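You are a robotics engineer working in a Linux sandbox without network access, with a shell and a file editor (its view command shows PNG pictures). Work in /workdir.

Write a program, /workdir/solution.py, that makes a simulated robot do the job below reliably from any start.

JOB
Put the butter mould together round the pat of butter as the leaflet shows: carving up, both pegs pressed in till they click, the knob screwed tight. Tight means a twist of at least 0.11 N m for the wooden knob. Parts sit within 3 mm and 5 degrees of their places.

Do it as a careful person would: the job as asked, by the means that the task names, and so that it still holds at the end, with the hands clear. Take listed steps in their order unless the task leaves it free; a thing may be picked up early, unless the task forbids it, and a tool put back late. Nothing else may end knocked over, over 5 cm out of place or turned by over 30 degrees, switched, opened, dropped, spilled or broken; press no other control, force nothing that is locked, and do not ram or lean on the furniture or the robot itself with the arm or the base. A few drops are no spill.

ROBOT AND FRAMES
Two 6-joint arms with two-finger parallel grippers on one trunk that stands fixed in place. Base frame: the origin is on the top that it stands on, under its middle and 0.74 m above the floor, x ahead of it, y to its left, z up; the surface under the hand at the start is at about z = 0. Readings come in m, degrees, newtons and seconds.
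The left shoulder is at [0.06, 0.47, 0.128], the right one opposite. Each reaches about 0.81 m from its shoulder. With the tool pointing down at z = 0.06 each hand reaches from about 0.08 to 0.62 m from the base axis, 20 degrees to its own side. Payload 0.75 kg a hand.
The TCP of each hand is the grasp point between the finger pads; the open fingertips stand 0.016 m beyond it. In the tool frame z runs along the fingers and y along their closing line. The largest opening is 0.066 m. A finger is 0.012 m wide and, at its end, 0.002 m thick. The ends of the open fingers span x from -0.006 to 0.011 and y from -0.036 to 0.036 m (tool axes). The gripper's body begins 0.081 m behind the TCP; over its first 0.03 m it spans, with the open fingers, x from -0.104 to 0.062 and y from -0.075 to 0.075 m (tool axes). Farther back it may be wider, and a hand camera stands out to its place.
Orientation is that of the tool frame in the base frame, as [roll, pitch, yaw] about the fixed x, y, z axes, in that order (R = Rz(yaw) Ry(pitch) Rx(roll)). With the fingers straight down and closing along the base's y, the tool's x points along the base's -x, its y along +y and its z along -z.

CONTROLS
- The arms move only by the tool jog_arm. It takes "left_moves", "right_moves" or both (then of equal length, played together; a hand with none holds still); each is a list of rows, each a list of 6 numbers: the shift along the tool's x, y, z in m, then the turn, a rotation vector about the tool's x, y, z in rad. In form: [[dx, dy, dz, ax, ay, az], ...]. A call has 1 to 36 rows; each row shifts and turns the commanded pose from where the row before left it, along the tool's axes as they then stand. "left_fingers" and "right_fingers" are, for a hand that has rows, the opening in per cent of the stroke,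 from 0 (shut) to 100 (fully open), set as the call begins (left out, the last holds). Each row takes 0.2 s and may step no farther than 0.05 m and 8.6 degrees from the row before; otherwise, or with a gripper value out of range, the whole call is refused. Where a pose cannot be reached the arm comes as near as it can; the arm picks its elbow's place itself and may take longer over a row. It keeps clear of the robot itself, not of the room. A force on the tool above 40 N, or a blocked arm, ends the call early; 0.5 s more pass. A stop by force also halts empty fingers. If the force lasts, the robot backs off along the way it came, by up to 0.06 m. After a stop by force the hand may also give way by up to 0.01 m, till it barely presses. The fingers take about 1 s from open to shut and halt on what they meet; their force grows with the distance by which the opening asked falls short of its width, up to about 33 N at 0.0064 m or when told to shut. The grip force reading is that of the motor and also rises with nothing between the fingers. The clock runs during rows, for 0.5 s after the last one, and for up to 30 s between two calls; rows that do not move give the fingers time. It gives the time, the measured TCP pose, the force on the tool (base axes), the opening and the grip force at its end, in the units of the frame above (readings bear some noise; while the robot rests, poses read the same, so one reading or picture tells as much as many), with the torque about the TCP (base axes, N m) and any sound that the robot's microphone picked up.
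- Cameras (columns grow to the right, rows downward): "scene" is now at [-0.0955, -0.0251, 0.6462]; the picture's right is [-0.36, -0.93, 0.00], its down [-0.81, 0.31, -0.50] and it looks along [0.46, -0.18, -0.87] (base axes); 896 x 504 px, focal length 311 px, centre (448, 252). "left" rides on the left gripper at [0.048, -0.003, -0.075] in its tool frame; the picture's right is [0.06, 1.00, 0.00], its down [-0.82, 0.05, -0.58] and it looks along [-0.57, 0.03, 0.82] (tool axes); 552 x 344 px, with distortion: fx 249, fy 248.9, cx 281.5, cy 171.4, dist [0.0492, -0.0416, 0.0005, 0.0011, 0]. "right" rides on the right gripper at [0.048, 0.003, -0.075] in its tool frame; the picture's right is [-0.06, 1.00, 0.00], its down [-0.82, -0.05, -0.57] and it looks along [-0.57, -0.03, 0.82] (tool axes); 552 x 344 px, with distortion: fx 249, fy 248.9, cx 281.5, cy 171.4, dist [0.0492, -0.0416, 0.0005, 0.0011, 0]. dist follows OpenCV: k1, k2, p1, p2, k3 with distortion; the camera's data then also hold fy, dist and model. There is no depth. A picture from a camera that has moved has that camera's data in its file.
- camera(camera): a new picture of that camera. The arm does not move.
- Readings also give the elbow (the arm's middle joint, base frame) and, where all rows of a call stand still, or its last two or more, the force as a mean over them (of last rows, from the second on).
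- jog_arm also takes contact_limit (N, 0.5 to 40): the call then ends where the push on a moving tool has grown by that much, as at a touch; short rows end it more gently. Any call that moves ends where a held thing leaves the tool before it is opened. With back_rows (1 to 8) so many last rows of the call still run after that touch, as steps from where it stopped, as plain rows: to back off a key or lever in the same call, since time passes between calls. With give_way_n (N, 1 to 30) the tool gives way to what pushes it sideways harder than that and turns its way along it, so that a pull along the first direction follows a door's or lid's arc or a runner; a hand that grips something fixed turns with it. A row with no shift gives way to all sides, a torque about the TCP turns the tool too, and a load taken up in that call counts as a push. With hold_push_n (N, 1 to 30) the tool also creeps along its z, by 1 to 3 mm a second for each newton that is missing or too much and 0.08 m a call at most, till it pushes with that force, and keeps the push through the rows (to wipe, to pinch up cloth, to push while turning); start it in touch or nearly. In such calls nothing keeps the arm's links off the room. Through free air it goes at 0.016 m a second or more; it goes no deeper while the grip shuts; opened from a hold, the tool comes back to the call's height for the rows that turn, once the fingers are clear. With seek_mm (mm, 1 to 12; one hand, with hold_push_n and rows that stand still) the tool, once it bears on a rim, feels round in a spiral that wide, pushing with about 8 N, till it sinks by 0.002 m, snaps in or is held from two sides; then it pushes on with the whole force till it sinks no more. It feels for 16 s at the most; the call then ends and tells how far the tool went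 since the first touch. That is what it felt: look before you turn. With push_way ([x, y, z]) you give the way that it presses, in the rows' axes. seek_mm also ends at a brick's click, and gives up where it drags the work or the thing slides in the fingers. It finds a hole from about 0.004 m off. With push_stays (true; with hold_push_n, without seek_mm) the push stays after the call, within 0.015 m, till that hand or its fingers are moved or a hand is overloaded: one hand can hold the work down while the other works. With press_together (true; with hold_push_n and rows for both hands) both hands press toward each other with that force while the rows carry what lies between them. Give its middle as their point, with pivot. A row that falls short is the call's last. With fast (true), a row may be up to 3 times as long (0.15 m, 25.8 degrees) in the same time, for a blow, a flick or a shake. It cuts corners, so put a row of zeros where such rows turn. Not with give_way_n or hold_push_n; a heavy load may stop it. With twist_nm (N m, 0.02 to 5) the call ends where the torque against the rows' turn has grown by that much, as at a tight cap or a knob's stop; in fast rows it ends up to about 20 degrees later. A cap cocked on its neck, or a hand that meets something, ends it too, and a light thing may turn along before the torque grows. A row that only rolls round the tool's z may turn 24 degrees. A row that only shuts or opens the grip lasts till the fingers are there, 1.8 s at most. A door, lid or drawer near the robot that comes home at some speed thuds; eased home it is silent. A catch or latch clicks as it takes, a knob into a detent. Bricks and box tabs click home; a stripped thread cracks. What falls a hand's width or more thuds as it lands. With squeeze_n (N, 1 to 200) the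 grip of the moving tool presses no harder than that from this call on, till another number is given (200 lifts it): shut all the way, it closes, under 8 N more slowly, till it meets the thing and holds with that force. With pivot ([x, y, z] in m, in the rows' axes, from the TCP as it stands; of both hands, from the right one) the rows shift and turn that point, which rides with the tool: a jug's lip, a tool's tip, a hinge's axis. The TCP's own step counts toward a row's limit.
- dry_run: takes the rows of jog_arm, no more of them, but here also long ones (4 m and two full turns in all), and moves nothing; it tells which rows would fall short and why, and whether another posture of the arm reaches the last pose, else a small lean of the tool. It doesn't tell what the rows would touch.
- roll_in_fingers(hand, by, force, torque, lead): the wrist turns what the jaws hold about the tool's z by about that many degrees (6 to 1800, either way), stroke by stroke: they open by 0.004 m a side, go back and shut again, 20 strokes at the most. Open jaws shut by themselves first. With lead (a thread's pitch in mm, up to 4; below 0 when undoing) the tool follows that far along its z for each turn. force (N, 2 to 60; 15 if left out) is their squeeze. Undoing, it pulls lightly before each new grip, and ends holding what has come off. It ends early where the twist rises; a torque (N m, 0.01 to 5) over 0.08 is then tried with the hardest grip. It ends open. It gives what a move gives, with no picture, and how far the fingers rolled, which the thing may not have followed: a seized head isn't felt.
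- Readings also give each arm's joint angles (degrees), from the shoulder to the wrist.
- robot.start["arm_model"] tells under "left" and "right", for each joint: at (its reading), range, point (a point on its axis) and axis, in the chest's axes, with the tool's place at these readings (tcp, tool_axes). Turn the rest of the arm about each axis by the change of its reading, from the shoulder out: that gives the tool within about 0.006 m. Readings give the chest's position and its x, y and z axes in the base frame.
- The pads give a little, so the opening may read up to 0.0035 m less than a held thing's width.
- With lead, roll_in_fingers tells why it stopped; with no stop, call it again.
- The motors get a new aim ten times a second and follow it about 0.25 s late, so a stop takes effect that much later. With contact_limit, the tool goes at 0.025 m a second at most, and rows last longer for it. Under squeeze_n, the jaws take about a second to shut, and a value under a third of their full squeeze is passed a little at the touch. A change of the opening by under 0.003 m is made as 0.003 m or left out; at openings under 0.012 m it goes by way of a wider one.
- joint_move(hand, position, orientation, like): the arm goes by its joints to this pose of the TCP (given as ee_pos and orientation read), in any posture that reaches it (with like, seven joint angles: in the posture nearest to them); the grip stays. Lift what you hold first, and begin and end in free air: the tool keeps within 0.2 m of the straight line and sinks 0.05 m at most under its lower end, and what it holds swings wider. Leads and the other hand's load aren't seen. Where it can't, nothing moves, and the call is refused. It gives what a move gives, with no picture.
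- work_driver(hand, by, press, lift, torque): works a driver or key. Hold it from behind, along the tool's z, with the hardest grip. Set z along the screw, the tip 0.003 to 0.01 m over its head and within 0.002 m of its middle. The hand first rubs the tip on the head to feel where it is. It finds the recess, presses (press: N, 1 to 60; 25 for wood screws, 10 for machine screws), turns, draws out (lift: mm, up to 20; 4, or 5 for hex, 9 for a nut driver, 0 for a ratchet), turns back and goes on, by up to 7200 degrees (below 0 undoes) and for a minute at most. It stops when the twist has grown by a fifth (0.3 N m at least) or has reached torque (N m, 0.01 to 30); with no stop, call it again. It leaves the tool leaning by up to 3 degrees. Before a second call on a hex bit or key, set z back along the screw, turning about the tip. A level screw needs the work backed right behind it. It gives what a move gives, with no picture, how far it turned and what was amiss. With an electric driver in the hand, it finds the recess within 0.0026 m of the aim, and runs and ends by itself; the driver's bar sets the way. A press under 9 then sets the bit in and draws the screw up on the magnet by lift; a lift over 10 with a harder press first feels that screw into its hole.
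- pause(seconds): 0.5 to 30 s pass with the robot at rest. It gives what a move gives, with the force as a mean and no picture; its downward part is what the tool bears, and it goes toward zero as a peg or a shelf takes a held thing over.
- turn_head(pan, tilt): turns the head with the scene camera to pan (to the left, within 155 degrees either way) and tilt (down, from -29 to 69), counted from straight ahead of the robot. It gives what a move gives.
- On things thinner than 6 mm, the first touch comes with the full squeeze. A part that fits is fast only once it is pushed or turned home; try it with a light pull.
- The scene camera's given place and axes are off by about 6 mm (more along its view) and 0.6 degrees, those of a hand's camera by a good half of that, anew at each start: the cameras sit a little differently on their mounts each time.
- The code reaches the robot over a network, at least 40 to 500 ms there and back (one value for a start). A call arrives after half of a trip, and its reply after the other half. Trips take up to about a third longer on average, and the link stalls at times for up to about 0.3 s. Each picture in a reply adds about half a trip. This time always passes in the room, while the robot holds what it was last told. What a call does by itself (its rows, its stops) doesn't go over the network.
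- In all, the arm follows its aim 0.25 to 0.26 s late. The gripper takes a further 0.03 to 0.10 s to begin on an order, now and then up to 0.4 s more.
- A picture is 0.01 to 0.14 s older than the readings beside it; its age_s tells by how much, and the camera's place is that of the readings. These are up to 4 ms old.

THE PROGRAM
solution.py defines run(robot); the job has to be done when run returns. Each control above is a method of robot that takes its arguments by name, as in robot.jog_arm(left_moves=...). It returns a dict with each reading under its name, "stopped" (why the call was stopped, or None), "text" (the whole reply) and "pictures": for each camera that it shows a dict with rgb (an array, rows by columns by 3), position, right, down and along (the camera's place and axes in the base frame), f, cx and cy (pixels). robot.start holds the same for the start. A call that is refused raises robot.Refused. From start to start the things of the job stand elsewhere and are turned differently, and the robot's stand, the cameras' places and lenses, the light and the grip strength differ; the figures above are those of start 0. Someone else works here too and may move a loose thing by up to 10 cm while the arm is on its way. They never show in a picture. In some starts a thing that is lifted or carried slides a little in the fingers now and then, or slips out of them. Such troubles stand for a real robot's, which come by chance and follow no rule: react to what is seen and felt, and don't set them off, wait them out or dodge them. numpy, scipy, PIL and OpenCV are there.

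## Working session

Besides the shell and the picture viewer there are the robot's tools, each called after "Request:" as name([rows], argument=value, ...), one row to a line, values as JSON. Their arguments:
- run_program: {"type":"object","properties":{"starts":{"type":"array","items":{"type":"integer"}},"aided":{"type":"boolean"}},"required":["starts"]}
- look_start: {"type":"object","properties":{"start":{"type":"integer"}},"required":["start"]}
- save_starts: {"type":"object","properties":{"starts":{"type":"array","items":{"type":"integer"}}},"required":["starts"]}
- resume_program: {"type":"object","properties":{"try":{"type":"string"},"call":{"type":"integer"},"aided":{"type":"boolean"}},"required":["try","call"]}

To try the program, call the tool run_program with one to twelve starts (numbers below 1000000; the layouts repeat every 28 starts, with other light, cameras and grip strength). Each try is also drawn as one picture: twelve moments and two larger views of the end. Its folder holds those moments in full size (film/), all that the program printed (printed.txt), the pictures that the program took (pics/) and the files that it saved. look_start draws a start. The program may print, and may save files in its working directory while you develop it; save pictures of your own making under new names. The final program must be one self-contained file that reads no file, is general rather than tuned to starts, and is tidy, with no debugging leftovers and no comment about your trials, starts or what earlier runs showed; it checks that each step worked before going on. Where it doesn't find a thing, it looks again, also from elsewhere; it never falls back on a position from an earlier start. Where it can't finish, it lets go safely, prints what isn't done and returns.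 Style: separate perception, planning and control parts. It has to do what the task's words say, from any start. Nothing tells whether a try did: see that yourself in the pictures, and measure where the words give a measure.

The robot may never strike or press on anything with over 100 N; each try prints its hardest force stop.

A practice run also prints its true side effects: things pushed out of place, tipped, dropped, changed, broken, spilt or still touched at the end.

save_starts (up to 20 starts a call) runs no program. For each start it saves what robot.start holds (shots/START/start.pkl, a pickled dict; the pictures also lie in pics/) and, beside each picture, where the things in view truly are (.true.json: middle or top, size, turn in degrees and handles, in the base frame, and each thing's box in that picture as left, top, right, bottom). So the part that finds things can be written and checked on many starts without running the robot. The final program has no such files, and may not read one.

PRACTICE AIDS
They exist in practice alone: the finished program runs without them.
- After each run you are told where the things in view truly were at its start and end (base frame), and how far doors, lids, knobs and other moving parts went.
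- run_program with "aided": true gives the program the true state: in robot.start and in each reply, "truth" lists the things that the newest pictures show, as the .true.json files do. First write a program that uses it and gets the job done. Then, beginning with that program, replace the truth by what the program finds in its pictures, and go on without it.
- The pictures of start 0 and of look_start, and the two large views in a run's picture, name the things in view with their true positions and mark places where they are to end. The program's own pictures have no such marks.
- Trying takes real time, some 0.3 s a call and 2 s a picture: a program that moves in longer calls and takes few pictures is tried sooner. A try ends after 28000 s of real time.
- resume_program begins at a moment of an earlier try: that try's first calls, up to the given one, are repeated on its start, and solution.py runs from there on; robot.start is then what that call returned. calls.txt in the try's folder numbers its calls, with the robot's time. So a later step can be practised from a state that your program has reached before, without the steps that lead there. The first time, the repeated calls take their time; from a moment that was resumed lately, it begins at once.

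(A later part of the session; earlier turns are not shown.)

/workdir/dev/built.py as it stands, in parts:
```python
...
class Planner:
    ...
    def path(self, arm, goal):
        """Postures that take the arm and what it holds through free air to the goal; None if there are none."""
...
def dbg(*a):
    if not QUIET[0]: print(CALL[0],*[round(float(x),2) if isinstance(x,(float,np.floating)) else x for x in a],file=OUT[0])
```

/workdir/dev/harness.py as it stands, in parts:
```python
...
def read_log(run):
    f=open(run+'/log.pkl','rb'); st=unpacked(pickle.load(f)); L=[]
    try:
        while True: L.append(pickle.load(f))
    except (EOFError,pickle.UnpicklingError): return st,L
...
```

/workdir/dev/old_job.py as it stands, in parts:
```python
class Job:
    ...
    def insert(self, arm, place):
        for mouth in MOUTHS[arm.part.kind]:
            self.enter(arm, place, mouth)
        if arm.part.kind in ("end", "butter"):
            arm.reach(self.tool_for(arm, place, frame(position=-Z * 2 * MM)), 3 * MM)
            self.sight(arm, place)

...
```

```bash
cd /workdir; grep -nE "MISHAP|EVENT|ROUTE|FOUND|SEATED|sunk|landed" runs/060_start164/dbg.txt | head -90 | cut -c1-170; cat > /tmp/t16.py <<'E'
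import sys,glob,pickle,re,collections; sys.path.insert(0,'/workdir/dev')
import harness,numpy as np
for run in sorted(glob.glob('runs/060*')):
    st,L=harness.read_log(run); out=[]; bases=[]
    lines=open(run+'/dbg.txt').read().splitlines()
    n0=[int(l.split()[0]) for l in lines if 'DONE butter' in l][-1]
    for n,name,kw,r,_ in L:
        T={t['name']:t for t in r.get('truth') or []}
        if 'butter mould base' in T: bases.append((n,T['butter mould base']['centre'][:2]))
        if n>=n0 and 'butter pat' in T and 'butter mould base' in T:
            b,p=T['butter mould base'],T['butter pat']; d=(np.array(p['centre'])-b['centre'])[:2]*1000; y=np.radians(b['yaw'])
            out.append((d@[np.cos(y),np.sin(y)],d@[-np.sin(y),np.cos(y)],(p['yaw']-b['yaw']+90)%180-90))
    out=np.array(out); k=len(out)//4
    print(run[5:],len(out),'early',out[:k].mean(0).round(1),'late',out[-k:].mean(0).round(1),[l[l.index('['):][:16] for l in lines if 'SEATED butter' in l],[l.split(' ',2)[2] for l in lines if 'landed' in l])
    mv=[(b[0],np.round((np.array(b[1])-a[1])*1000)) for a,b in zip(bases,bases[1:]) if np.linalg.norm(np.array(b[1])-a[1])>0.0025]
    if mv: print('     base moves',mv)
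E
python /tmp/t16.py
```

```text
49:46 ROUTE block 1.87 left -0.98 False
82:75 sunk 4.69 of 0.54
88:78 sunk 0.05 of 0.85
103:89 sunk 4.32 of 0.78
109:92 sunk -0.09 of 0.83
124:103 sunk 4.52 of 0.64
130:106 sunk 0.14 of 0.86
145:117 sunk 4.38 of 0.81
151:120 sunk -0.08 of 0.74
164:129 sunk 4.1 of 0.73
170:132 sunk -0.11 of 0.81
185:143 sunk 4.37 of 0.69
191:146 sunk -0.03 of 0.87
192:147 MISHAP the block finds no way in
193:151 ROUTE block 1.21 left -0.99 False
214:165 sunk 4.61 of 0.69
220:168 sunk 0.0 of 0.77
236:180 sunk 4.43 of 0.72
242:183 sunk 0.14 of 0.83
257:194 sunk 4.71 of 0.78
263:197 sunk 0.12 of 0.86
278:208 sunk 4.47 of 0.8
284:211 sunk 0.1 of 0.77
297:220 sunk 4.56 of 0.8
303:223 sunk -0.11 of 0.81
318:234 sunk 4.66 of 0.85
324:237 sunk -0.08 of 0.89
325:238 MISHAP the block finds no way in
326:242 ROUTE block 1.2 left -0.99 False
347:257 sunk 4.25 of 0.77
353:260 sunk -0.05 of 0.74
368:271 sunk 4.49 of 0.81
374:274 sunk 0.03 of 0.76
387:283 sunk 4.49 of 0.81
393:286 sunk -0.08 of 0.73
408:297 sunk 4.65 of 0.78
414:300 sunk 0.17 of 0.79
427:309 sunk 4.43 of 0.78
433:312 sunk -0.01 of 0.73
448:323 sunk 4.5 of 0.77
454:326 sunk 0.09 of 0.73
455:327 MISHAP the block finds no way in
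518:364 FOUND block 0.74 [ 138.83 -121.68    8.87] [ 0.01 -0.01  1.  ]
519:364 ROUTE block 8.0 right -0.98 False
551:392 sunk 1.5 of 3.83
566:403 sunk 2.86 of 3.82
572:406 sunk 4.03 of 3.88
576:411 SEATED block [ 0.47  0.37 -0.25 -0.19  0.03 -0.21] [0.58 0.55 0.37]
587:417 ROUTE butter 22.47 right -0.77 False
590:420 MISHAP the butter cannot be gripped as planned
599:427 ROUTE butter 14.45 right -0.68 False
602:430 MISHAP the butter cannot be gripped as planned
610:437 ROUTE butter 11.8 right -0.77 False
620:450 MISHAP the right arm is held back
621:453 ROUTE butter 0.36 right -0.77 False
636:464 landed [0.3  0.13]
640:469 SEATED butter [ 2.18  0.04  0.02  0.13 -0.08 -0.92] [2.62 0.8  0.15]
645:473 SEATED butter [ 2.08  0.09  0.03 -0.07 -0.04 -0.67] [2.4  0.64 0.1 ]
646:473 MISHAP the butter does not sit in its place
654:482 ROUTE butter 0.32 left -1.00 False
678:505 landed [-0.66 -0.84]
681:508 landed [0.78 1.18]
683:510 landed [ 0.09 -0.08]
687:515 SEATED butter [-0.83 -0.2  -0.03 -0.08 -0.02  0.05] [0.85 0.24 0.08]
697:521 ROUTE side 1.23 right -0.94 False
727:547 sunk 4.53 of 5.0
733:550 sunk 9.46 of 9.5
737:555 SEATED side [-0.04 -0.03 -0.23  0.01 -0.02  0.15] [0.06 0.27 0.26]
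746:561 ROUTE side 20.41 right -0.64 left -0.98 False
791:609 sunk -0.21 of 5.0
808:622 sunk 5.38 of 5.4
814:625 sunk 10.49 of 9.5
818:630 SEATED side [-0.24  0.19 -0.52  0.08  0.1  -0.24] [0.27 0.56 0.68]
827:636 ROUTE end 1.18 right -0.98 False
858:663 sunk 4.62 of 5.0
864:666 sunk 14.04 of 14.0
868:672 SEATED end [ 0.49  0.75  0.32 -0.1  -0.08 -0.09] [0.54 0.76 0.39]
877:678 ROUTE end 2.31 left -0.87 False
910:708 sunk 4.43 of 5.0
916:711 sunk 15.28 of 14.0
920:717 SEATED end [-0.29 -0.55  0.02 -0.13  0.42 -0.05] [0.32 0.55 0.13]
929:723 ROUTE yoke 2.95 left -0.98 False
959:749 sunk 5.37 of 4.9
965:752 sunk 7.89 of 7.0
978:760 sunk 5.81 of 5.0
984:763 sunk 7.28 of 8.0
988:768 SEATED yoke [ 0.06 -0.49  0.38  0.02 -0.7  -0.22] [0.27 0.53 0.5 ]
996:774 ROUTE yoke 20.64 right 0.00 left -0.98 False
1038:820 sunk 5.7 of 4.9
1044:823 sunk 7.24 of 7.0
060_start164 552 early [1.  0.5 0. ] late [ 1.   0.1 -0.1] ['[ 2.18  0.04  0.', '[ 2.08  0.09  0.', '[-0.83 -0.2  -0.'] ['[0.3  0.13]', '[-0.66 -0.84]', '[0.78 1.18]', '[ 0.09 -0.08]']
060_start165 532 early [1. 1. 0.] late [ 2.   1.  -0.1] ['[-0.89 -0.67  0.'] ['[-0.08  0.27]']
060_start166 472 early [-0.1  0.3  0. ] late [ 0.  -0.1 -0.1] ['[-0.03 -0.5   0.'] ['[-1.18  1.13]', '[-0.19  0.11]']
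060_start167 551 early [ 0.1 -1.   0. ] late [ 1.1 -1.4 -0.2] ['[ 2.13  0.73  0.', '[-0.56  0.66 -0.'] ['[-0.14 -0.19]']
060_start168 568 early [1.  0.4 0. ] late [ 2.   0.1 -0.1] ['[-1.03 -0.07 -0.'] ['[0.27 0.5 ]']
     base moves [(608, array([0., 3.])), (622, array([-1.,  4.]))]
060_start169 440 early [-0.  -1.3  0. ] late [-0.1 -2.   0. ] ['[ 0.04  0.86  0.'] ['[ 0.42 -0.07]']
060_start170 515 early [ 0.3 -0.   0. ] late [ 0.   0.  -0.1] ['[-1.98  0.13  0.', '[-2.    0.11  0.', '[ 0.13  0.01  0.'] ['[-1.26 -0.35]', '[0.25 0.49]', '[-0.64 -0.82]', '[0.31 0.57]']
060_start171 579 early [-1.  -1.7  0. ] late [-1.  -1.6  0. ] ['[ 2.43  2.05  0.', '[ 1.11  0.79  0.'] ['[0.36 0.67]', '[-0.54 -0.51]', '[0.68 0.26]']
060_start172 463 early [ 0.7  0.6 -0. ] late [1.  0.1 0. ] ['[-0.55 -0.85  0.'] ['[-0.56 -1.28]', '[1.32 1.87]', '[-1.03 -0.12]', '[-0.94 -0.08]']
060_start173 533 early [-0.  -0.7  0. ] late [-0.  -0.8  0. ] ['[-0.2   0.75  0.'] ['[-0.74 -1.05]', '[0.26 0.47]']
060_start174 578 early [1.3 1.  0. ] late [1. 1. 0.] ['[-0.85 -0.56  0.'] ['[0.14 0.29]']
060_start175 581 early [-2.  -0.6  0. ] late [-2.  0.  0.] ['[ 1.21 -0.28  0.'] ['[1.09 0.57]', '[-1.6  -0.76]', '[ 0.   -0.14]']
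```

```bash
cd /workdir && ls && wc -l src/*.py && cat src/h_job.py
```

```text
cases
dev
pics
runs
shots
solution.py
src
src_old
start0
   187 src/a_geometry.py
   251 src/b_models.py
   578 src/c_perception.py
   163 src/d_world.py
   194 src/e_observer.py
   581 src/f_planning.py
   185 src/g_arm.py
   552 src/h_job.py
  2691 total


class Mover:
    """Moves the arms about, takes parts, passes them on and lets them go."""

    def __init__(self, world, arms, observer, planner):
        self.world, self.arms, self.observer, self.planner = world, arms, observer, planner

    def travel(self, arm, goal, **options):
        path = self.planner.path(arm, goal)
        if path is None:
            raise Trouble(f"the {arm.name} arm has no free path")
        arm.follow(path, **options)

    def go(self, arm, goal, **options):
        """Goes through free air; an idle arm that is in the way moves off first."""
        other, (points, room) = self.planner.other(arm), self.planner.load(arm)
        if not other.part and apart(other.tool, rest_of(other))[0] > 0.03:
            crowded = clearance(carry(goal, points), room, self.planner.beside(arm)) < 0.015
            if crowded or self.planner.path(arm, goal) is None:
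                self.travel(other, rest_of(other))
        self.travel(arm, goal, **options)

    def park(self, arm):
        if apart(arm.tool, rest_of(arm))[0] < 0.03:
            return
        if self.world.board is None:
            arm.anchor()
            arm.follow(np.linspace(arm.kinematics.solve(arm.tool), arm.kinematics.solve(rest_of(arm)), 10))
        else:
            self.go(arm, rest_of(arm))

    def seek(self, part, survey):
        """Looks for a lost part from close by, where the scene's picture hints at it."""
        spot, seeds = self.observer.hint(survey, part)
        pictures, self.planner.unseen = [], [(SOMEWHERE, frame(position=spot))]
        try:
            for arm, view in self.planner.lookouts(spot):
                self.park(self.planner.other(arm))
                self.go(arm, view, opening=FULL_OPENING)
                pictures.append(arm.look())
            for arm in self.arms:
                self.park(arm)
        finally:
            self.planner.unseen = []
        if pictures:
            self.observer.search(part, spot, seeds, survey.picture, pictures)

    def aim(self, arm, part, grasp):
        tool = self.planner.pick(arm, part, grasp)[1]
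        if tool is None:
            raise Trouble(f"the {part.kind} cannot be gripped as planned")
        return tool

    def approach(self, arm, part, grasp):
        """Brings the open fingers round a part; returns the pose that they were sent to."""
        self.go(arm, self.planner.view(arm, part.pose[:3, 3], self.aim(arm, part, grasp)), opening=grasp.opening)
        guesses = None if part.propped else rests_near(part.shape, part.pose, self.world.board)
        self.observer.spot(arm, part, 16 * MM, guesses)
        hold = inverse(part.pose) @ self.aim(arm, part, grasp)
        self.go(arm, backed(part.pose @ hold, 0.035))
        for back in (0.012, 0):
            self.observer.spot(arm, part, 6 * MM)
            arm.settle(backed(part.pose @ hold, back), spread([1, 1, 2] if back else [0.8, 0.8, 1.2], 0.5), 3)
        return part.pose @ hold

    def shut(self, arm, part, grasp, tool, squeeze=FULL_SQUEEZE):
        """Shuts the fingers on the part; `tool` is the pose that they were sent to."""
        arm.part, arm.grip = part, inverse(arm.tool) @ part.pose
        arm.taken = Grasp(inverse(part.pose) @ tool @ inverse(grasp.skew), grasp.width)
        arm.fingers(0, squeeze_n=BUTTER_SQUEEZE if part.kind == "butter" else squeeze)
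        dbg("shut", arm.opening / MM, "miss", difference(inverse(arm.grip), arm.taken.tool) / spread(1, 1))
        if not arm.holds():
            arm.part = None
            part.doubts += part.holder is None
            arm.fingers(grasp.opening)
            raise Trouble(f"the fingers did not close on the {part.kind} as they should")
        part.holder, part.doubts = arm, 0

    def fetch(self, arm, part, grasp):
        """Takes a part from where it lies and lifts it clear."""
        part.failed.append((arm, grasp))
        self.shut(arm, part, grasp, self.approach(arm, part, grasp))
        arm.reach(shifted(arm.tool, Z * (self.planner.lift_of(part, part.pose) + 0.01)))
        part.propped = False
        if not arm.holds():
            raise Trouble(f"the {part.kind} did not stay in the fingers")
        part.failed.clear()
        self.observer.in_hand(arm)

    def let_go(self, arm):
        part = arm.part
        arm.trace([arm.tool])
        part.pose = arm.tool @ arm.grip
        arm.fingers(FULL_OPENING if part.kind == "butter" else arm.taken.release)
        part.holder = None if part.holder is arm else part.holder
        arm.part = None
        arm.reach(backed(arm.tool, 0.035))

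    def recover(self, arm):
        """After a mishap: finds out whether the hand still holds its part, and draws it clear."""
        arm.wait(1.5)
        part = arm.part
        if part and not arm.holds():
            arm.part = None
            part.holder = next((other for other in self.arms if other.part is part), None)
            if part.holder is None:
                part.lose(arm.tool @ arm.grip)
        if arm.part and part.seat is not None:
            self.let_go(arm)
        elif arm.part:
            arm.reach(shifted(arm.tool, Z * self.planner.lift_of(part, arm.tool @ arm.grip)), 3 * MM)
            part.propped = False
        elif hand_clearance(arm.tool, arm.opening, self.planner.obstacles() + self.planner.beside(arm), 0.05) < 0.05:
            arm.reach(backed(arm.tool, 0.035))

    def hand_over(self, giver, taker, grasp):
        part = giver.part
        pose = self.planner.meeting(giver, giver.grasp(), taker, grasp)[1]
        if pose is None:
            raise Trouble(f"the {part.kind} cannot be passed on")
        self.go(giver, pose @ inverse(giver.grip))
        self.observer.in_hand(giver, 8 * MM)
        part.pose = giver.tool @ giver.grip
        self.go(taker, backed(part.pose @ grasp.tool, 0.06), opening=grasp.opening + 6 * MM)
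        for reach, back in ((12 * MM, 0.025), (5 * MM, 0)):
            self.observer.spot(taker, part, reach)
            taker.settle(backed(part.pose @ grasp.tool, back), spread(1.2, 0.5), 3)
        self.shut(taker, part, grasp, part.pose @ grasp.tool)
        self.let_go(giver)
        if not taker.holds():
            raise Trouble(f"the {part.kind} did not stay in the fingers")
        self.park(giver)
        self.observer.in_hand(taker, 6 * MM)

    def put_down(self, arm, stop):
        """Stands the held part on the table."""
        tool = self.planner.pick(arm, arm.part, arm.grasp(), stop)[1]
        stop = stop if tool is None else tool @ arm.grip
        self.go(arm, shifted(stop, Z * 0.025) @ inverse(arm.grip))
        self.observer.in_hand(arm, 8 * MM)
        arm.reach(shifted(stop, -Z * 2 * MM) @ inverse(arm.grip), 3 * MM)
        dbg("put down", difference(arm.tool @ arm.grip, stop) / spread(1, 1))
        self.let_go(arm)

    def give_up(self, arm):
        """Sets down whatever the hand holds, on free ground if it gets there."""
        part = arm.part
        with contextlib.suppress(Trouble):
            stops = self.planner.free_spots(part, (arm.tool @ arm.grip)[:3, :3])
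            stop = next((stop for stop in stops if strain(arm, stop @ inverse(arm.grip)) < 6), None)
            if stop is not None:
                self.go(arm, shifted(stop, Z * 0.025) @ inverse(arm.grip))
        points, room = self.planner.load(arm)
        things, drop = self.planner.obstacles(), 0
        while clearance(carry(shifted(arm.tool, -Z * drop), points), 0 * room, things) > 0:
            drop += MM
        arm.reach(shifted(arm.tool, -Z * drop), 3 * MM)
        self.let_go(arm)
        part.lose(part.pose)


class Fitter:
    """Brings a held part into its place in the mould. Places are poses in the base's frame."""

    def __init__(self, world, observer, planner, mover):
        self.world, self.observer, self.planner, self.mover = world, observer, planner, mover

    def standing(self, arm, place):
        """The held part's pose in its place's frame."""
        return inverse(self.world.base.pose @ place) @ arm.tool @ arm.grip

    def tool_for(self, arm, place, pose):
        return self.world.base.pose @ place @ pose @ inverse(arm.grip)

    def mid_roll(self, arm, place):
        """A round part's place, turned so that the hand that holds it there can roll as far either way."""
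        q = arm.calibration.read_angles(arm.kinematics.solve(self.tool_for(arm, place, np.eye(4))))
        return place @ frame(turn(Z * q[5]))

    def sight(self, arm, place, slack=3 * MM):
        if not arm.holds():
            raise Trouble(f"the {arm.part.kind} did not stay in the fingers")
        self.observer.sight(arm, self.planner.other(arm), slack)
        dbg("stands", difference(self.standing(arm, place), np.eye(4)) / spread(1, 1))
        return self.standing(arm, place)

    def hover(self, arm, seat):
        """Brings the held part over its seat and the free arm's camera to it; returns the part's place."""
        planner, part = self.planner, arm.part
        place = planner.put(arm, part, arm.grasp(), seat)[1]
        if place is None:
            raise Trouble(f"the {part.kind} cannot be put in as it is held")
        poses = [frame(position=Z * ENTRY[part.kind]), np.eye(4)]
        for mouth in MOUTHS[part.kind][:1]:
            poses[:0] = [mouth.pose(planner.corners(arm, inverse(arm.grip), place, mouth)[0][1], 0)]
        if part.kind == "knob":
            place = self.mid_roll(arm, place)
            poses += [at(0, 0, 0, yaw) for yaw in span(SWEEP, 35)]
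        tools = [self.tool_for(arm, place, pose) for pose in poses]
        self.mover.go(arm, shifted(tools[0], Z * HOVER))
        self.mover.go(planner.other(arm), planner.watch(arm, tools), opening=FULL_OPENING)
        self.sight(arm, place, 12 * MM)
        return place

    def feed(self, arm, place, poses, step=1.5):
        """Takes the held part slowly through poses in its place's frame."""
        tools = [self.tool_for(arm, place, pose) for pose in poses]
        arm.trace([tool for a, b in zip(tools, tools[1:]) for tool in line(a, b, step * MM, 1.5 * DEG)])

    def enter(self, arm, place, mouth):
        """Feeds the held part into an opening, corner first."""
        signs = self.planner.corners(arm, inverse(arm.grip), place, mouth)[0][1]
        for dip, inset in ((2, 1), (2.4, 1.4), (2.4, 0.7), (3, 1), (1.5, 1.4), (3, 1.8)):
            arm.reach(self.tool_for(arm, place, mouth.pose(signs, -5 * MM, 1, -inset)), 3 * MM)
            self.sight(arm, place)
            for depth, within in ((-3, spread([1.2, 1.2, 1.5], 0.6)), (dip, spread([1.8, 1.8, 0.8], 1))):
                start = mouth.pose(signs, depth * MM, 1, -inset)
                arm.settle(self.tool_for(arm, place, start), within, 3)
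            for poses, corners in zip(mouth.way_in(signs, dip * MM), ([signs], mouth.choices)):
                self.feed(arm, place, [start] + poses)
                start, standing = poses[-1], self.sight(arm, place)
                sunk = min(mouth.sunk(corner, standing) for corner in corners)
                wanted = min(mouth.sunk(signs, start), mouth.deepest(arm.grip))
                dbg("sunk", sunk / MM, "of", wanted / MM)
                if sunk < max(0.45 * wanted, wanted - 4.5 * MM):
                    break
            else:
                return
            arm.trim = np.zeros(6)
            arm.reach(shifted(arm.tool, Z * (mouth.sunk(signs, standing) + 5 * MM)), 3 * MM)
        raise Trouble(f"the {arm.part.kind} finds no way in")

    def lay_on(self, arm, place):
        """Lowers the held part squarely on to its place; where it lands beside that, it is aimed off by as much."""
        arm.reach(self.tool_for(arm, place, at(0, 0, 9)), 3 * MM)
        self.sight(arm, place)
        aim = np.zeros(2)
        for within in (0.7, 0.7, 0.9, 1.1, 1.3, 1.5):
            arm.settle(self.tool_for(arm, place, at(*aim, 5)), spread([1, 1, 2.5], 0.5), 2)
            self.feed(arm, place, [at(*aim, 5), at(*aim, -1.5)], 1)
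            miss = self.standing(arm, place)[:2, 3] / MM
            dbg("landed", miss)
            if np.linalg.norm(miss) < within:
                return
            aim -= 0.6 * miss

    def drop_into(self, arm, place, rim, depth, lift):
        """Feeds the held peg straight into a hole; heights are over its place, in millimetres."""
        for x, y in [(0, 0), (0, 0), (1, 0), (-1, 0), (0, 1), (0, -1), (1, 1), (-1, -1)]:
            arm.reach(self.tool_for(arm, place, at(0, 0, rim + lift)), 3 * MM)
            self.sight(arm, place, 5 * MM)
            arm.settle(self.tool_for(arm, place, at(x, y, rim + 3.5)), spread([0.7, 0.7, 1.5], 0.5), 3)
            self.feed(arm, place, [at(x, y, rim + 3.5), at(x, y, rim - depth)])
            height = self.standing(arm, place)[2, 3] / MM
            dbg("peg", (x, y), difference(self.standing(arm, place), np.eye(4)) / spread(1, 1), arm.force)
            if height < rim - 0.45 * depth:
                return
        raise Trouble("the peg finds no way in")

    def press_home(self, arm, place):
        """Pushes on the peg's head with the shut fingertips till it clicks."""
        rotation, top = arm.tool[:3, :3], (self.world.base.pose @ place)[:3, 3]
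        tips = np.array([FINGER_TIP, FINGER_HEEL]) * [1, 0, 1] @ rotation.T
        head = frame(rotation, top - np.average(tips, 0, np.exp((tips[:, 2].min() - tips[:, 2]) / (1.5 * MM))))
        for _ in range(3):
            if arm.clicked():
                return
            arm.reach(shifted(head, Z * 0.025))
            arm.fingers(0)
            arm.settle(shifted(head, Z * 8 * MM), spread([1, 1, 1.5], 0.5))
            arm.reach(shifted(head, Z * 3.5 * MM), 2 * MM)
            for force in range(9, 31, 3):
                arm.press(shifted(head, Z * 3.5 * MM), [force - 4.5, force - 3, force - 1.5, force][2 * (force > 9):])
                dbg("press", force, arm.force, difference(arm.tool, head) / spread(1, 1), arm.heard)
                if arm.clicked():
                    break
            arm.reach(shifted(head, Z * 0.03))
        if not arm.clicked():
            raise Trouble("the peg does not click")

    def stroke(self, arm, place, height, start, end, orbit=0):
        """The tool poses that turn the knob from one angle to another, clockwise from above for a growing one."""
        angles = np.linspace(start, end, int(abs(end - start) / 8) + 2)[1:]
        return [self.tool_for(arm, place, at(orbit * np.cos(angle / 20), orbit * np.sin(angle / 20), height, -angle))
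                for angle in angles]

    def catch_thread(self, arm, place):
        """Starts the held knob on its stud, and pulls lightly to see the plate come along."""
        knob, plate, angle = arm.part, self.world.of_kind("plate")[0], 0
        for orbit in (0, 1.5, 2.5, 1.5):
            arm.trace(self.stroke(arm, place, 14, angle, -SWEEP))
            self.sight(arm, place)
            arm.settle(self.tool_for(arm, place, at(0, 0, 9, SWEEP)), spread([0.7, 0.7, 1.5], 0.5), 3)
            self.feed(arm, place, [at(0, 0, 9, SWEEP), at(0, 0, 4, SWEEP)], 1)
            arm.screw(self.stroke(arm, place, 3, -SWEEP, SWEEP, orbit), 1.5)
            knob.seat, angle = place, SWEEP
            arm.reach(self.tool_for(arm, place, at(0, 0, 14, -angle)), 2 * MM)
            dbg("lifted", difference(self.standing(arm, place), np.eye(4)) / spread(1, 1))
            if self.observer.risen(plate, 10 * MM):
                return self.feed(arm, place, [at(0, 0, 14, -angle), at(0, 0, 3, -angle)])
            knob.seat = None
        raise Trouble("the knob does not catch its thread")

    def spin(self, arm, place, height, idle):
        """Turns the knob for one stroke or till it is snug, which it returns; notes the twists of free turning."""
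        for angle in range(-SWEEP, SWEEP, SWEEP // 2):
            if arm.screw(self.stroke(arm, place, height, angle, angle + SWEEP // 2), twist_nm=SNUG) or arm.twist > SNUG:
                return True
            idle.append(arm.twist)
        return False

    def wrench(self, arm, place, height, idle):
        """Turns the snug knob on in small steps, till it has twice taken a tight twist; returns the twists."""
        twists = [0, 0]
        for angle in range(-SWEEP, 48 - SWEEP, 6):
            if sorted(twists)[-2] < TIGHT:
                arm.screw(self.stroke(arm, place, height, angle, angle + 6))
                twists.append(arm.twist - np.median(idle))
        dbg("twists", np.array(twists), "idle", np.array(idle))
        return sorted(twists)

    def tighten(self):
        """Screws the started knob down stroke by stroke, till it is tight."""
        knob, grasp = self.world.of_kind("knob")[0], grasps_of("knob")[0]
        arm = min(self.planner.arms, key=lambda arm: self.planner.pick(arm, knob, grasp)[0])
        self.mover.park(self.planner.other(arm))
        tool = self.mover.approach(arm, knob, grasp)
        arm.grip = inverse(grasp.tool)
        place = self.mid_roll(arm, inverse(self.world.base.pose) @ tool @ arm.grip)
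        proud = np.clip((place[2, 3] - knob.seat[2, 3]) / MM, 0, 5)
        squeeze, idle, snug = SCREWING_SQUEEZE, [0.04], False
        for count in range(16):
            arm.grip, height = inverse(grasp.tool), -min(0.85 * count, proud)
            arm.fingers(grasp.width + 9 * MM)
            angle = -np.arctan2(*self.standing(arm, place)[1::-1, 0]) / DEG
            arm.trace(self.stroke(arm, place, height, angle, -SWEEP))
            self.mover.shut(arm, knob, grasp, tool, squeeze)
            arm.grip = inverse(grasp.tool)
            dbg("stroke", count, snug, angle, proud, arm.opening / MM, self.standing(arm, place)[:3, 3] / MM)
            if not snug:
                snug = self.spin(arm, place, height, idle)
                continue
            twists = self.wrench(arm, place, height, idle)
            if twists[-2] >= TIGHT:
                self.mover.let_go(arm)
                self.check(arm, knob, knob.seat)
                self.world.tight = True
                return
            snug = twists[-3] > SNUG / 2
            squeeze = FULL_SQUEEZE if snug else squeeze
        raise Trouble("the knob does not get tight")

    def check(self, arm, part, place):
        """Makes sure that a part that has been let go sits in its place, looking from afar if need be."""
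        for again in (False, True):
            if again:
                self.mover.go(arm, self.planner.view(arm, part.pose[:3, 3]), opening=FULL_OPENING)
            try:
                part.pose = self.observer.inspect(arm, self.planner.other(arm), part, place)
            except Trouble:
                continue
            seat = inverse(self.world.base.pose) @ part.pose
            corners = box_points(part.shape.bounds, 1)[1::2]
            miss = np.abs(carry(seat, corners) - carry(place, corners)).max(0)
            dbg("SEATED", part.kind, difference(seat, place) / spread(1, 1), miss / MM)
            if np.all(miss < np.array(SEATED[part.kind]) * MM):
                part.seat = seat if part.kind == "butter" else place
                part.pose = self.world.base.pose @ part.seat
                return
        raise Trouble(f"the {part.kind} does not sit in its place")

    def fit(self, arm, seat):
        part = arm.part
        place = self.hover(arm, seat)
        arm.heard = ""
        for mouth in MOUTHS[part.kind]:
            self.enter(arm, place, mouth)
        if part.kind == "end":
            arm.reach(self.tool_for(arm, place, frame(position=Z * LET_GO["end"])), 3 * MM)
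        elif part.kind == "butter":
            self.lay_on(arm, place)
        elif part.kind == "peg":
            self.drop_into(arm, place, 81, 8, 6)
            self.drop_into(arm, place, 13, 10, 32)
        elif part.kind == "knob":
            self.catch_thread(arm, place)
        part.propped = True
        self.mover.let_go(arm)
        if part.kind == "peg":
            self.press_home(arm, place)
        if part.kind != "knob":
            self.check(arm, part, place)


class Job:
    """Takes the steps of the leaflet in turn."""

    # How many steps are taken at the most, and how often each is attempted.
    STEPS, ATTEMPTS = 16, 9

    # Tilt, lean and spin of the hand for the views that calibrate an arm.
    CALIBRATION_VIEWS = [(15, 0, 0), (35, -20, 50), (5, 20, 110), (30, 22, -50), (10, -22, -110), (45, 0, 0),
                         (0, 0, 50), (25, 0, -25)]

    def __init__(self, robot):
        self.robot, self.world = robot, World()
        self.arms = [Arm(robot, "left"), Arm(robot, "right")]
        self.observer, self.planner = Observer(self.world, self.arms), Planner(self.world, self.arms)
        self.mover = Mover(self.world, self.arms, self.observer, self.planner)
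        self.fitter = Fitter(self.world, self.observer, self.planner, self.mover)

    def survey(self):
        """Looks over the table, from other places too as long as a part is missing; returns the first look."""
        for arm in self.arms:
            self.mover.park(arm)
        surveys = []
        for pan in (0, 25, -25):
            self.robot.turn_head(pan=pan, tilt=58)
            surveys.append(self.observer.scene(self.robot.camera(camera="scene")["pictures"]["scene"]))
            self.observer.take_stock(surveys[-1])
            if all(part.pose is not None or part.doubts > 1 for part in self.world.parts):
                break
        return surveys[0]

    def locate(self, kind):
        """Finds out where the parts lie, and returns those of this kind that are still to be seated."""
        survey, parts = self.survey(), self.world.due(kind)
        for part in self.world.loose():
            if part.pose is None and (part in parts or not part.sought):
                self.mover.seek(part, survey)
        if any(part.pose is None and len(part.sought) < 2 for part in parts) or all(p.pose is None for p in parts):
            raise Trouble(f"the {kind} is nowhere to be seen")
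        parts = [part for part in parts if part.pose is not None]
        for part in parts:
            part.backdrop = Backdrop(survey.picture, part)
        return parts

    def calibrate(self):
        """Learns each arm's errors from views of the base, which must stay where it is meanwhile."""
        world, start = self.world, self.robot.start
        for arm in self.arms:
            self.mover.park(arm)
            arm.calibration = Calibration(arm.name, arm.kinematics)
        world.forget()
        self.survey()
        if world.base.pose is None:
            raise Trouble("the base is nowhere to be seen")
        surveyed = world.base.pose = levelled(world.base.pose, BASE_TOP)
        for arm in self.arms:
            arm.calibration.fit_mount(start["pictures"][arm.name], start[arm.name + "_opening"])
            for view in self.CALIBRATION_VIEWS:
                goal = aimed(arm, world.base.pose[:3, 3], *view, 0.26)
                if strain(arm, goal) < 6 and len(arm.calibration.views) < 6:
                    self.mover.go(arm, goal)
                    self.observer.calibration_view(arm, surveyed)
            self.mover.park(arm)
        calibrated = world.base.pose
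        world.move_all(calibrated @ inverse(surveyed))
        self.survey()
        if world.base.pose is not calibrated or min(len(arm.calibration.views) for arm in self.arms) < 3:
            raise Trouble("the hands' cameras do not see the base where it was")

    def take(self, kind):
        """Gets a part into the hand that will seat it; returns that arm and the seat."""
        for _ in range(3):
            parts = [arm.part for arm in self.arms if arm.part]
            if parts and self.world.base.doubts:
                self.survey()
            parts = parts or self.locate(kind)
            route = self.planner.route(parts, self.world.open_seats(kind))
            if route.part is None:
                for part in parts:
                    if part.holder is not None:
                        self.mover.give_up(part.holder)
                    part.lose(part.pose)
                raise Trouble(f"the hands cannot bring the {kind} to its place")
            dbg("ROUTE", kind, route.cost, *[f"{a.name} {g.tool[2, 2]:.2f}" for a, g in route.holds], route.stop is not None)
            arm, grasp = route.holds[0]
            if not arm.part:
                self.mover.fetch(arm, route.part, grasp)
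            for taker, grasp in route.holds[1:]:
                self.mover.hand_over(arm, taker, grasp)
                arm = taker
            if route.stop is None:
                return arm, route.seat
            self.mover.put_down(arm, route.stop)
        raise Trouble(f"the {kind} does not get any nearer to its place")

    def step(self):
        """Fits the next part."""
        kind = self.world.undone()[0]
        if self.world.open_seats(kind):
            self.fitter.fit(*self.take(kind))
        if kind == "knob":
            self.fitter.tighten()
        dbg("DONE", kind)

    def start_over(self):
        """Puts down what the hands hold, and looks whether a seated part has been knocked out of its place."""
        for arm in self.arms:
            if arm.part:
                self.mover.give_up(arm)
        for part in self.world.unsecured():
            self.survey()
            arm = min(self.arms, key=lambda arm: np.linalg.norm(arm.kinematics.shoulder - part.pose[:3, 3]))
            self.mover.go(arm, self.planner.view(arm, part.pose[:3, 3]), opening=FULL_OPENING)
            try:
                self.fitter.check(arm, part, part.seat)
            except Trouble:
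                if self.world.base.doubts:
                    raise
                part.seat = None
                part.lose(part.pose)

    def persist(self, action):
        """Does something; takes it up afresh after a mishap, and starts over at every third of the same sort."""
        mishaps = []
        while len(mishaps) < self.ATTEMPTS:
            try:
                for arm in self.arms if mishaps else ():
                    self.mover.recover(arm)
                if mishaps and mishaps.count(mishaps[-1]) % 3 == 0:
                    self.start_over()
                return action()
            except (Trouble, self.robot.Refused) as trouble:
                print(f"Mishap: {trouble}.")
                dbg("MISHAP", trouble)
                mishaps.append(str(trouble))
        raise Trouble("too many mishaps")

    def clear_hands(self):
        for arm in self.arms:
            with contextlib.suppress(Trouble, self.robot.Refused):
                self.mover.recover(arm)
                if arm.part:
                    self.mover.give_up(arm)
                self.mover.park(arm)

    def work(self):
        with contextlib.suppress(Trouble):
            self.persist(self.calibrate)
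            for _ in range(self.STEPS):
                if self.world.undone():
                    self.persist(self.step)
        self.clear_hands()
        undone = self.world.undone()
        print(f"Not done: {', '.join(undone)}." if undone else "The mould is together and its knob is tight.")


def run(robot):
    Job(robot).work()
```

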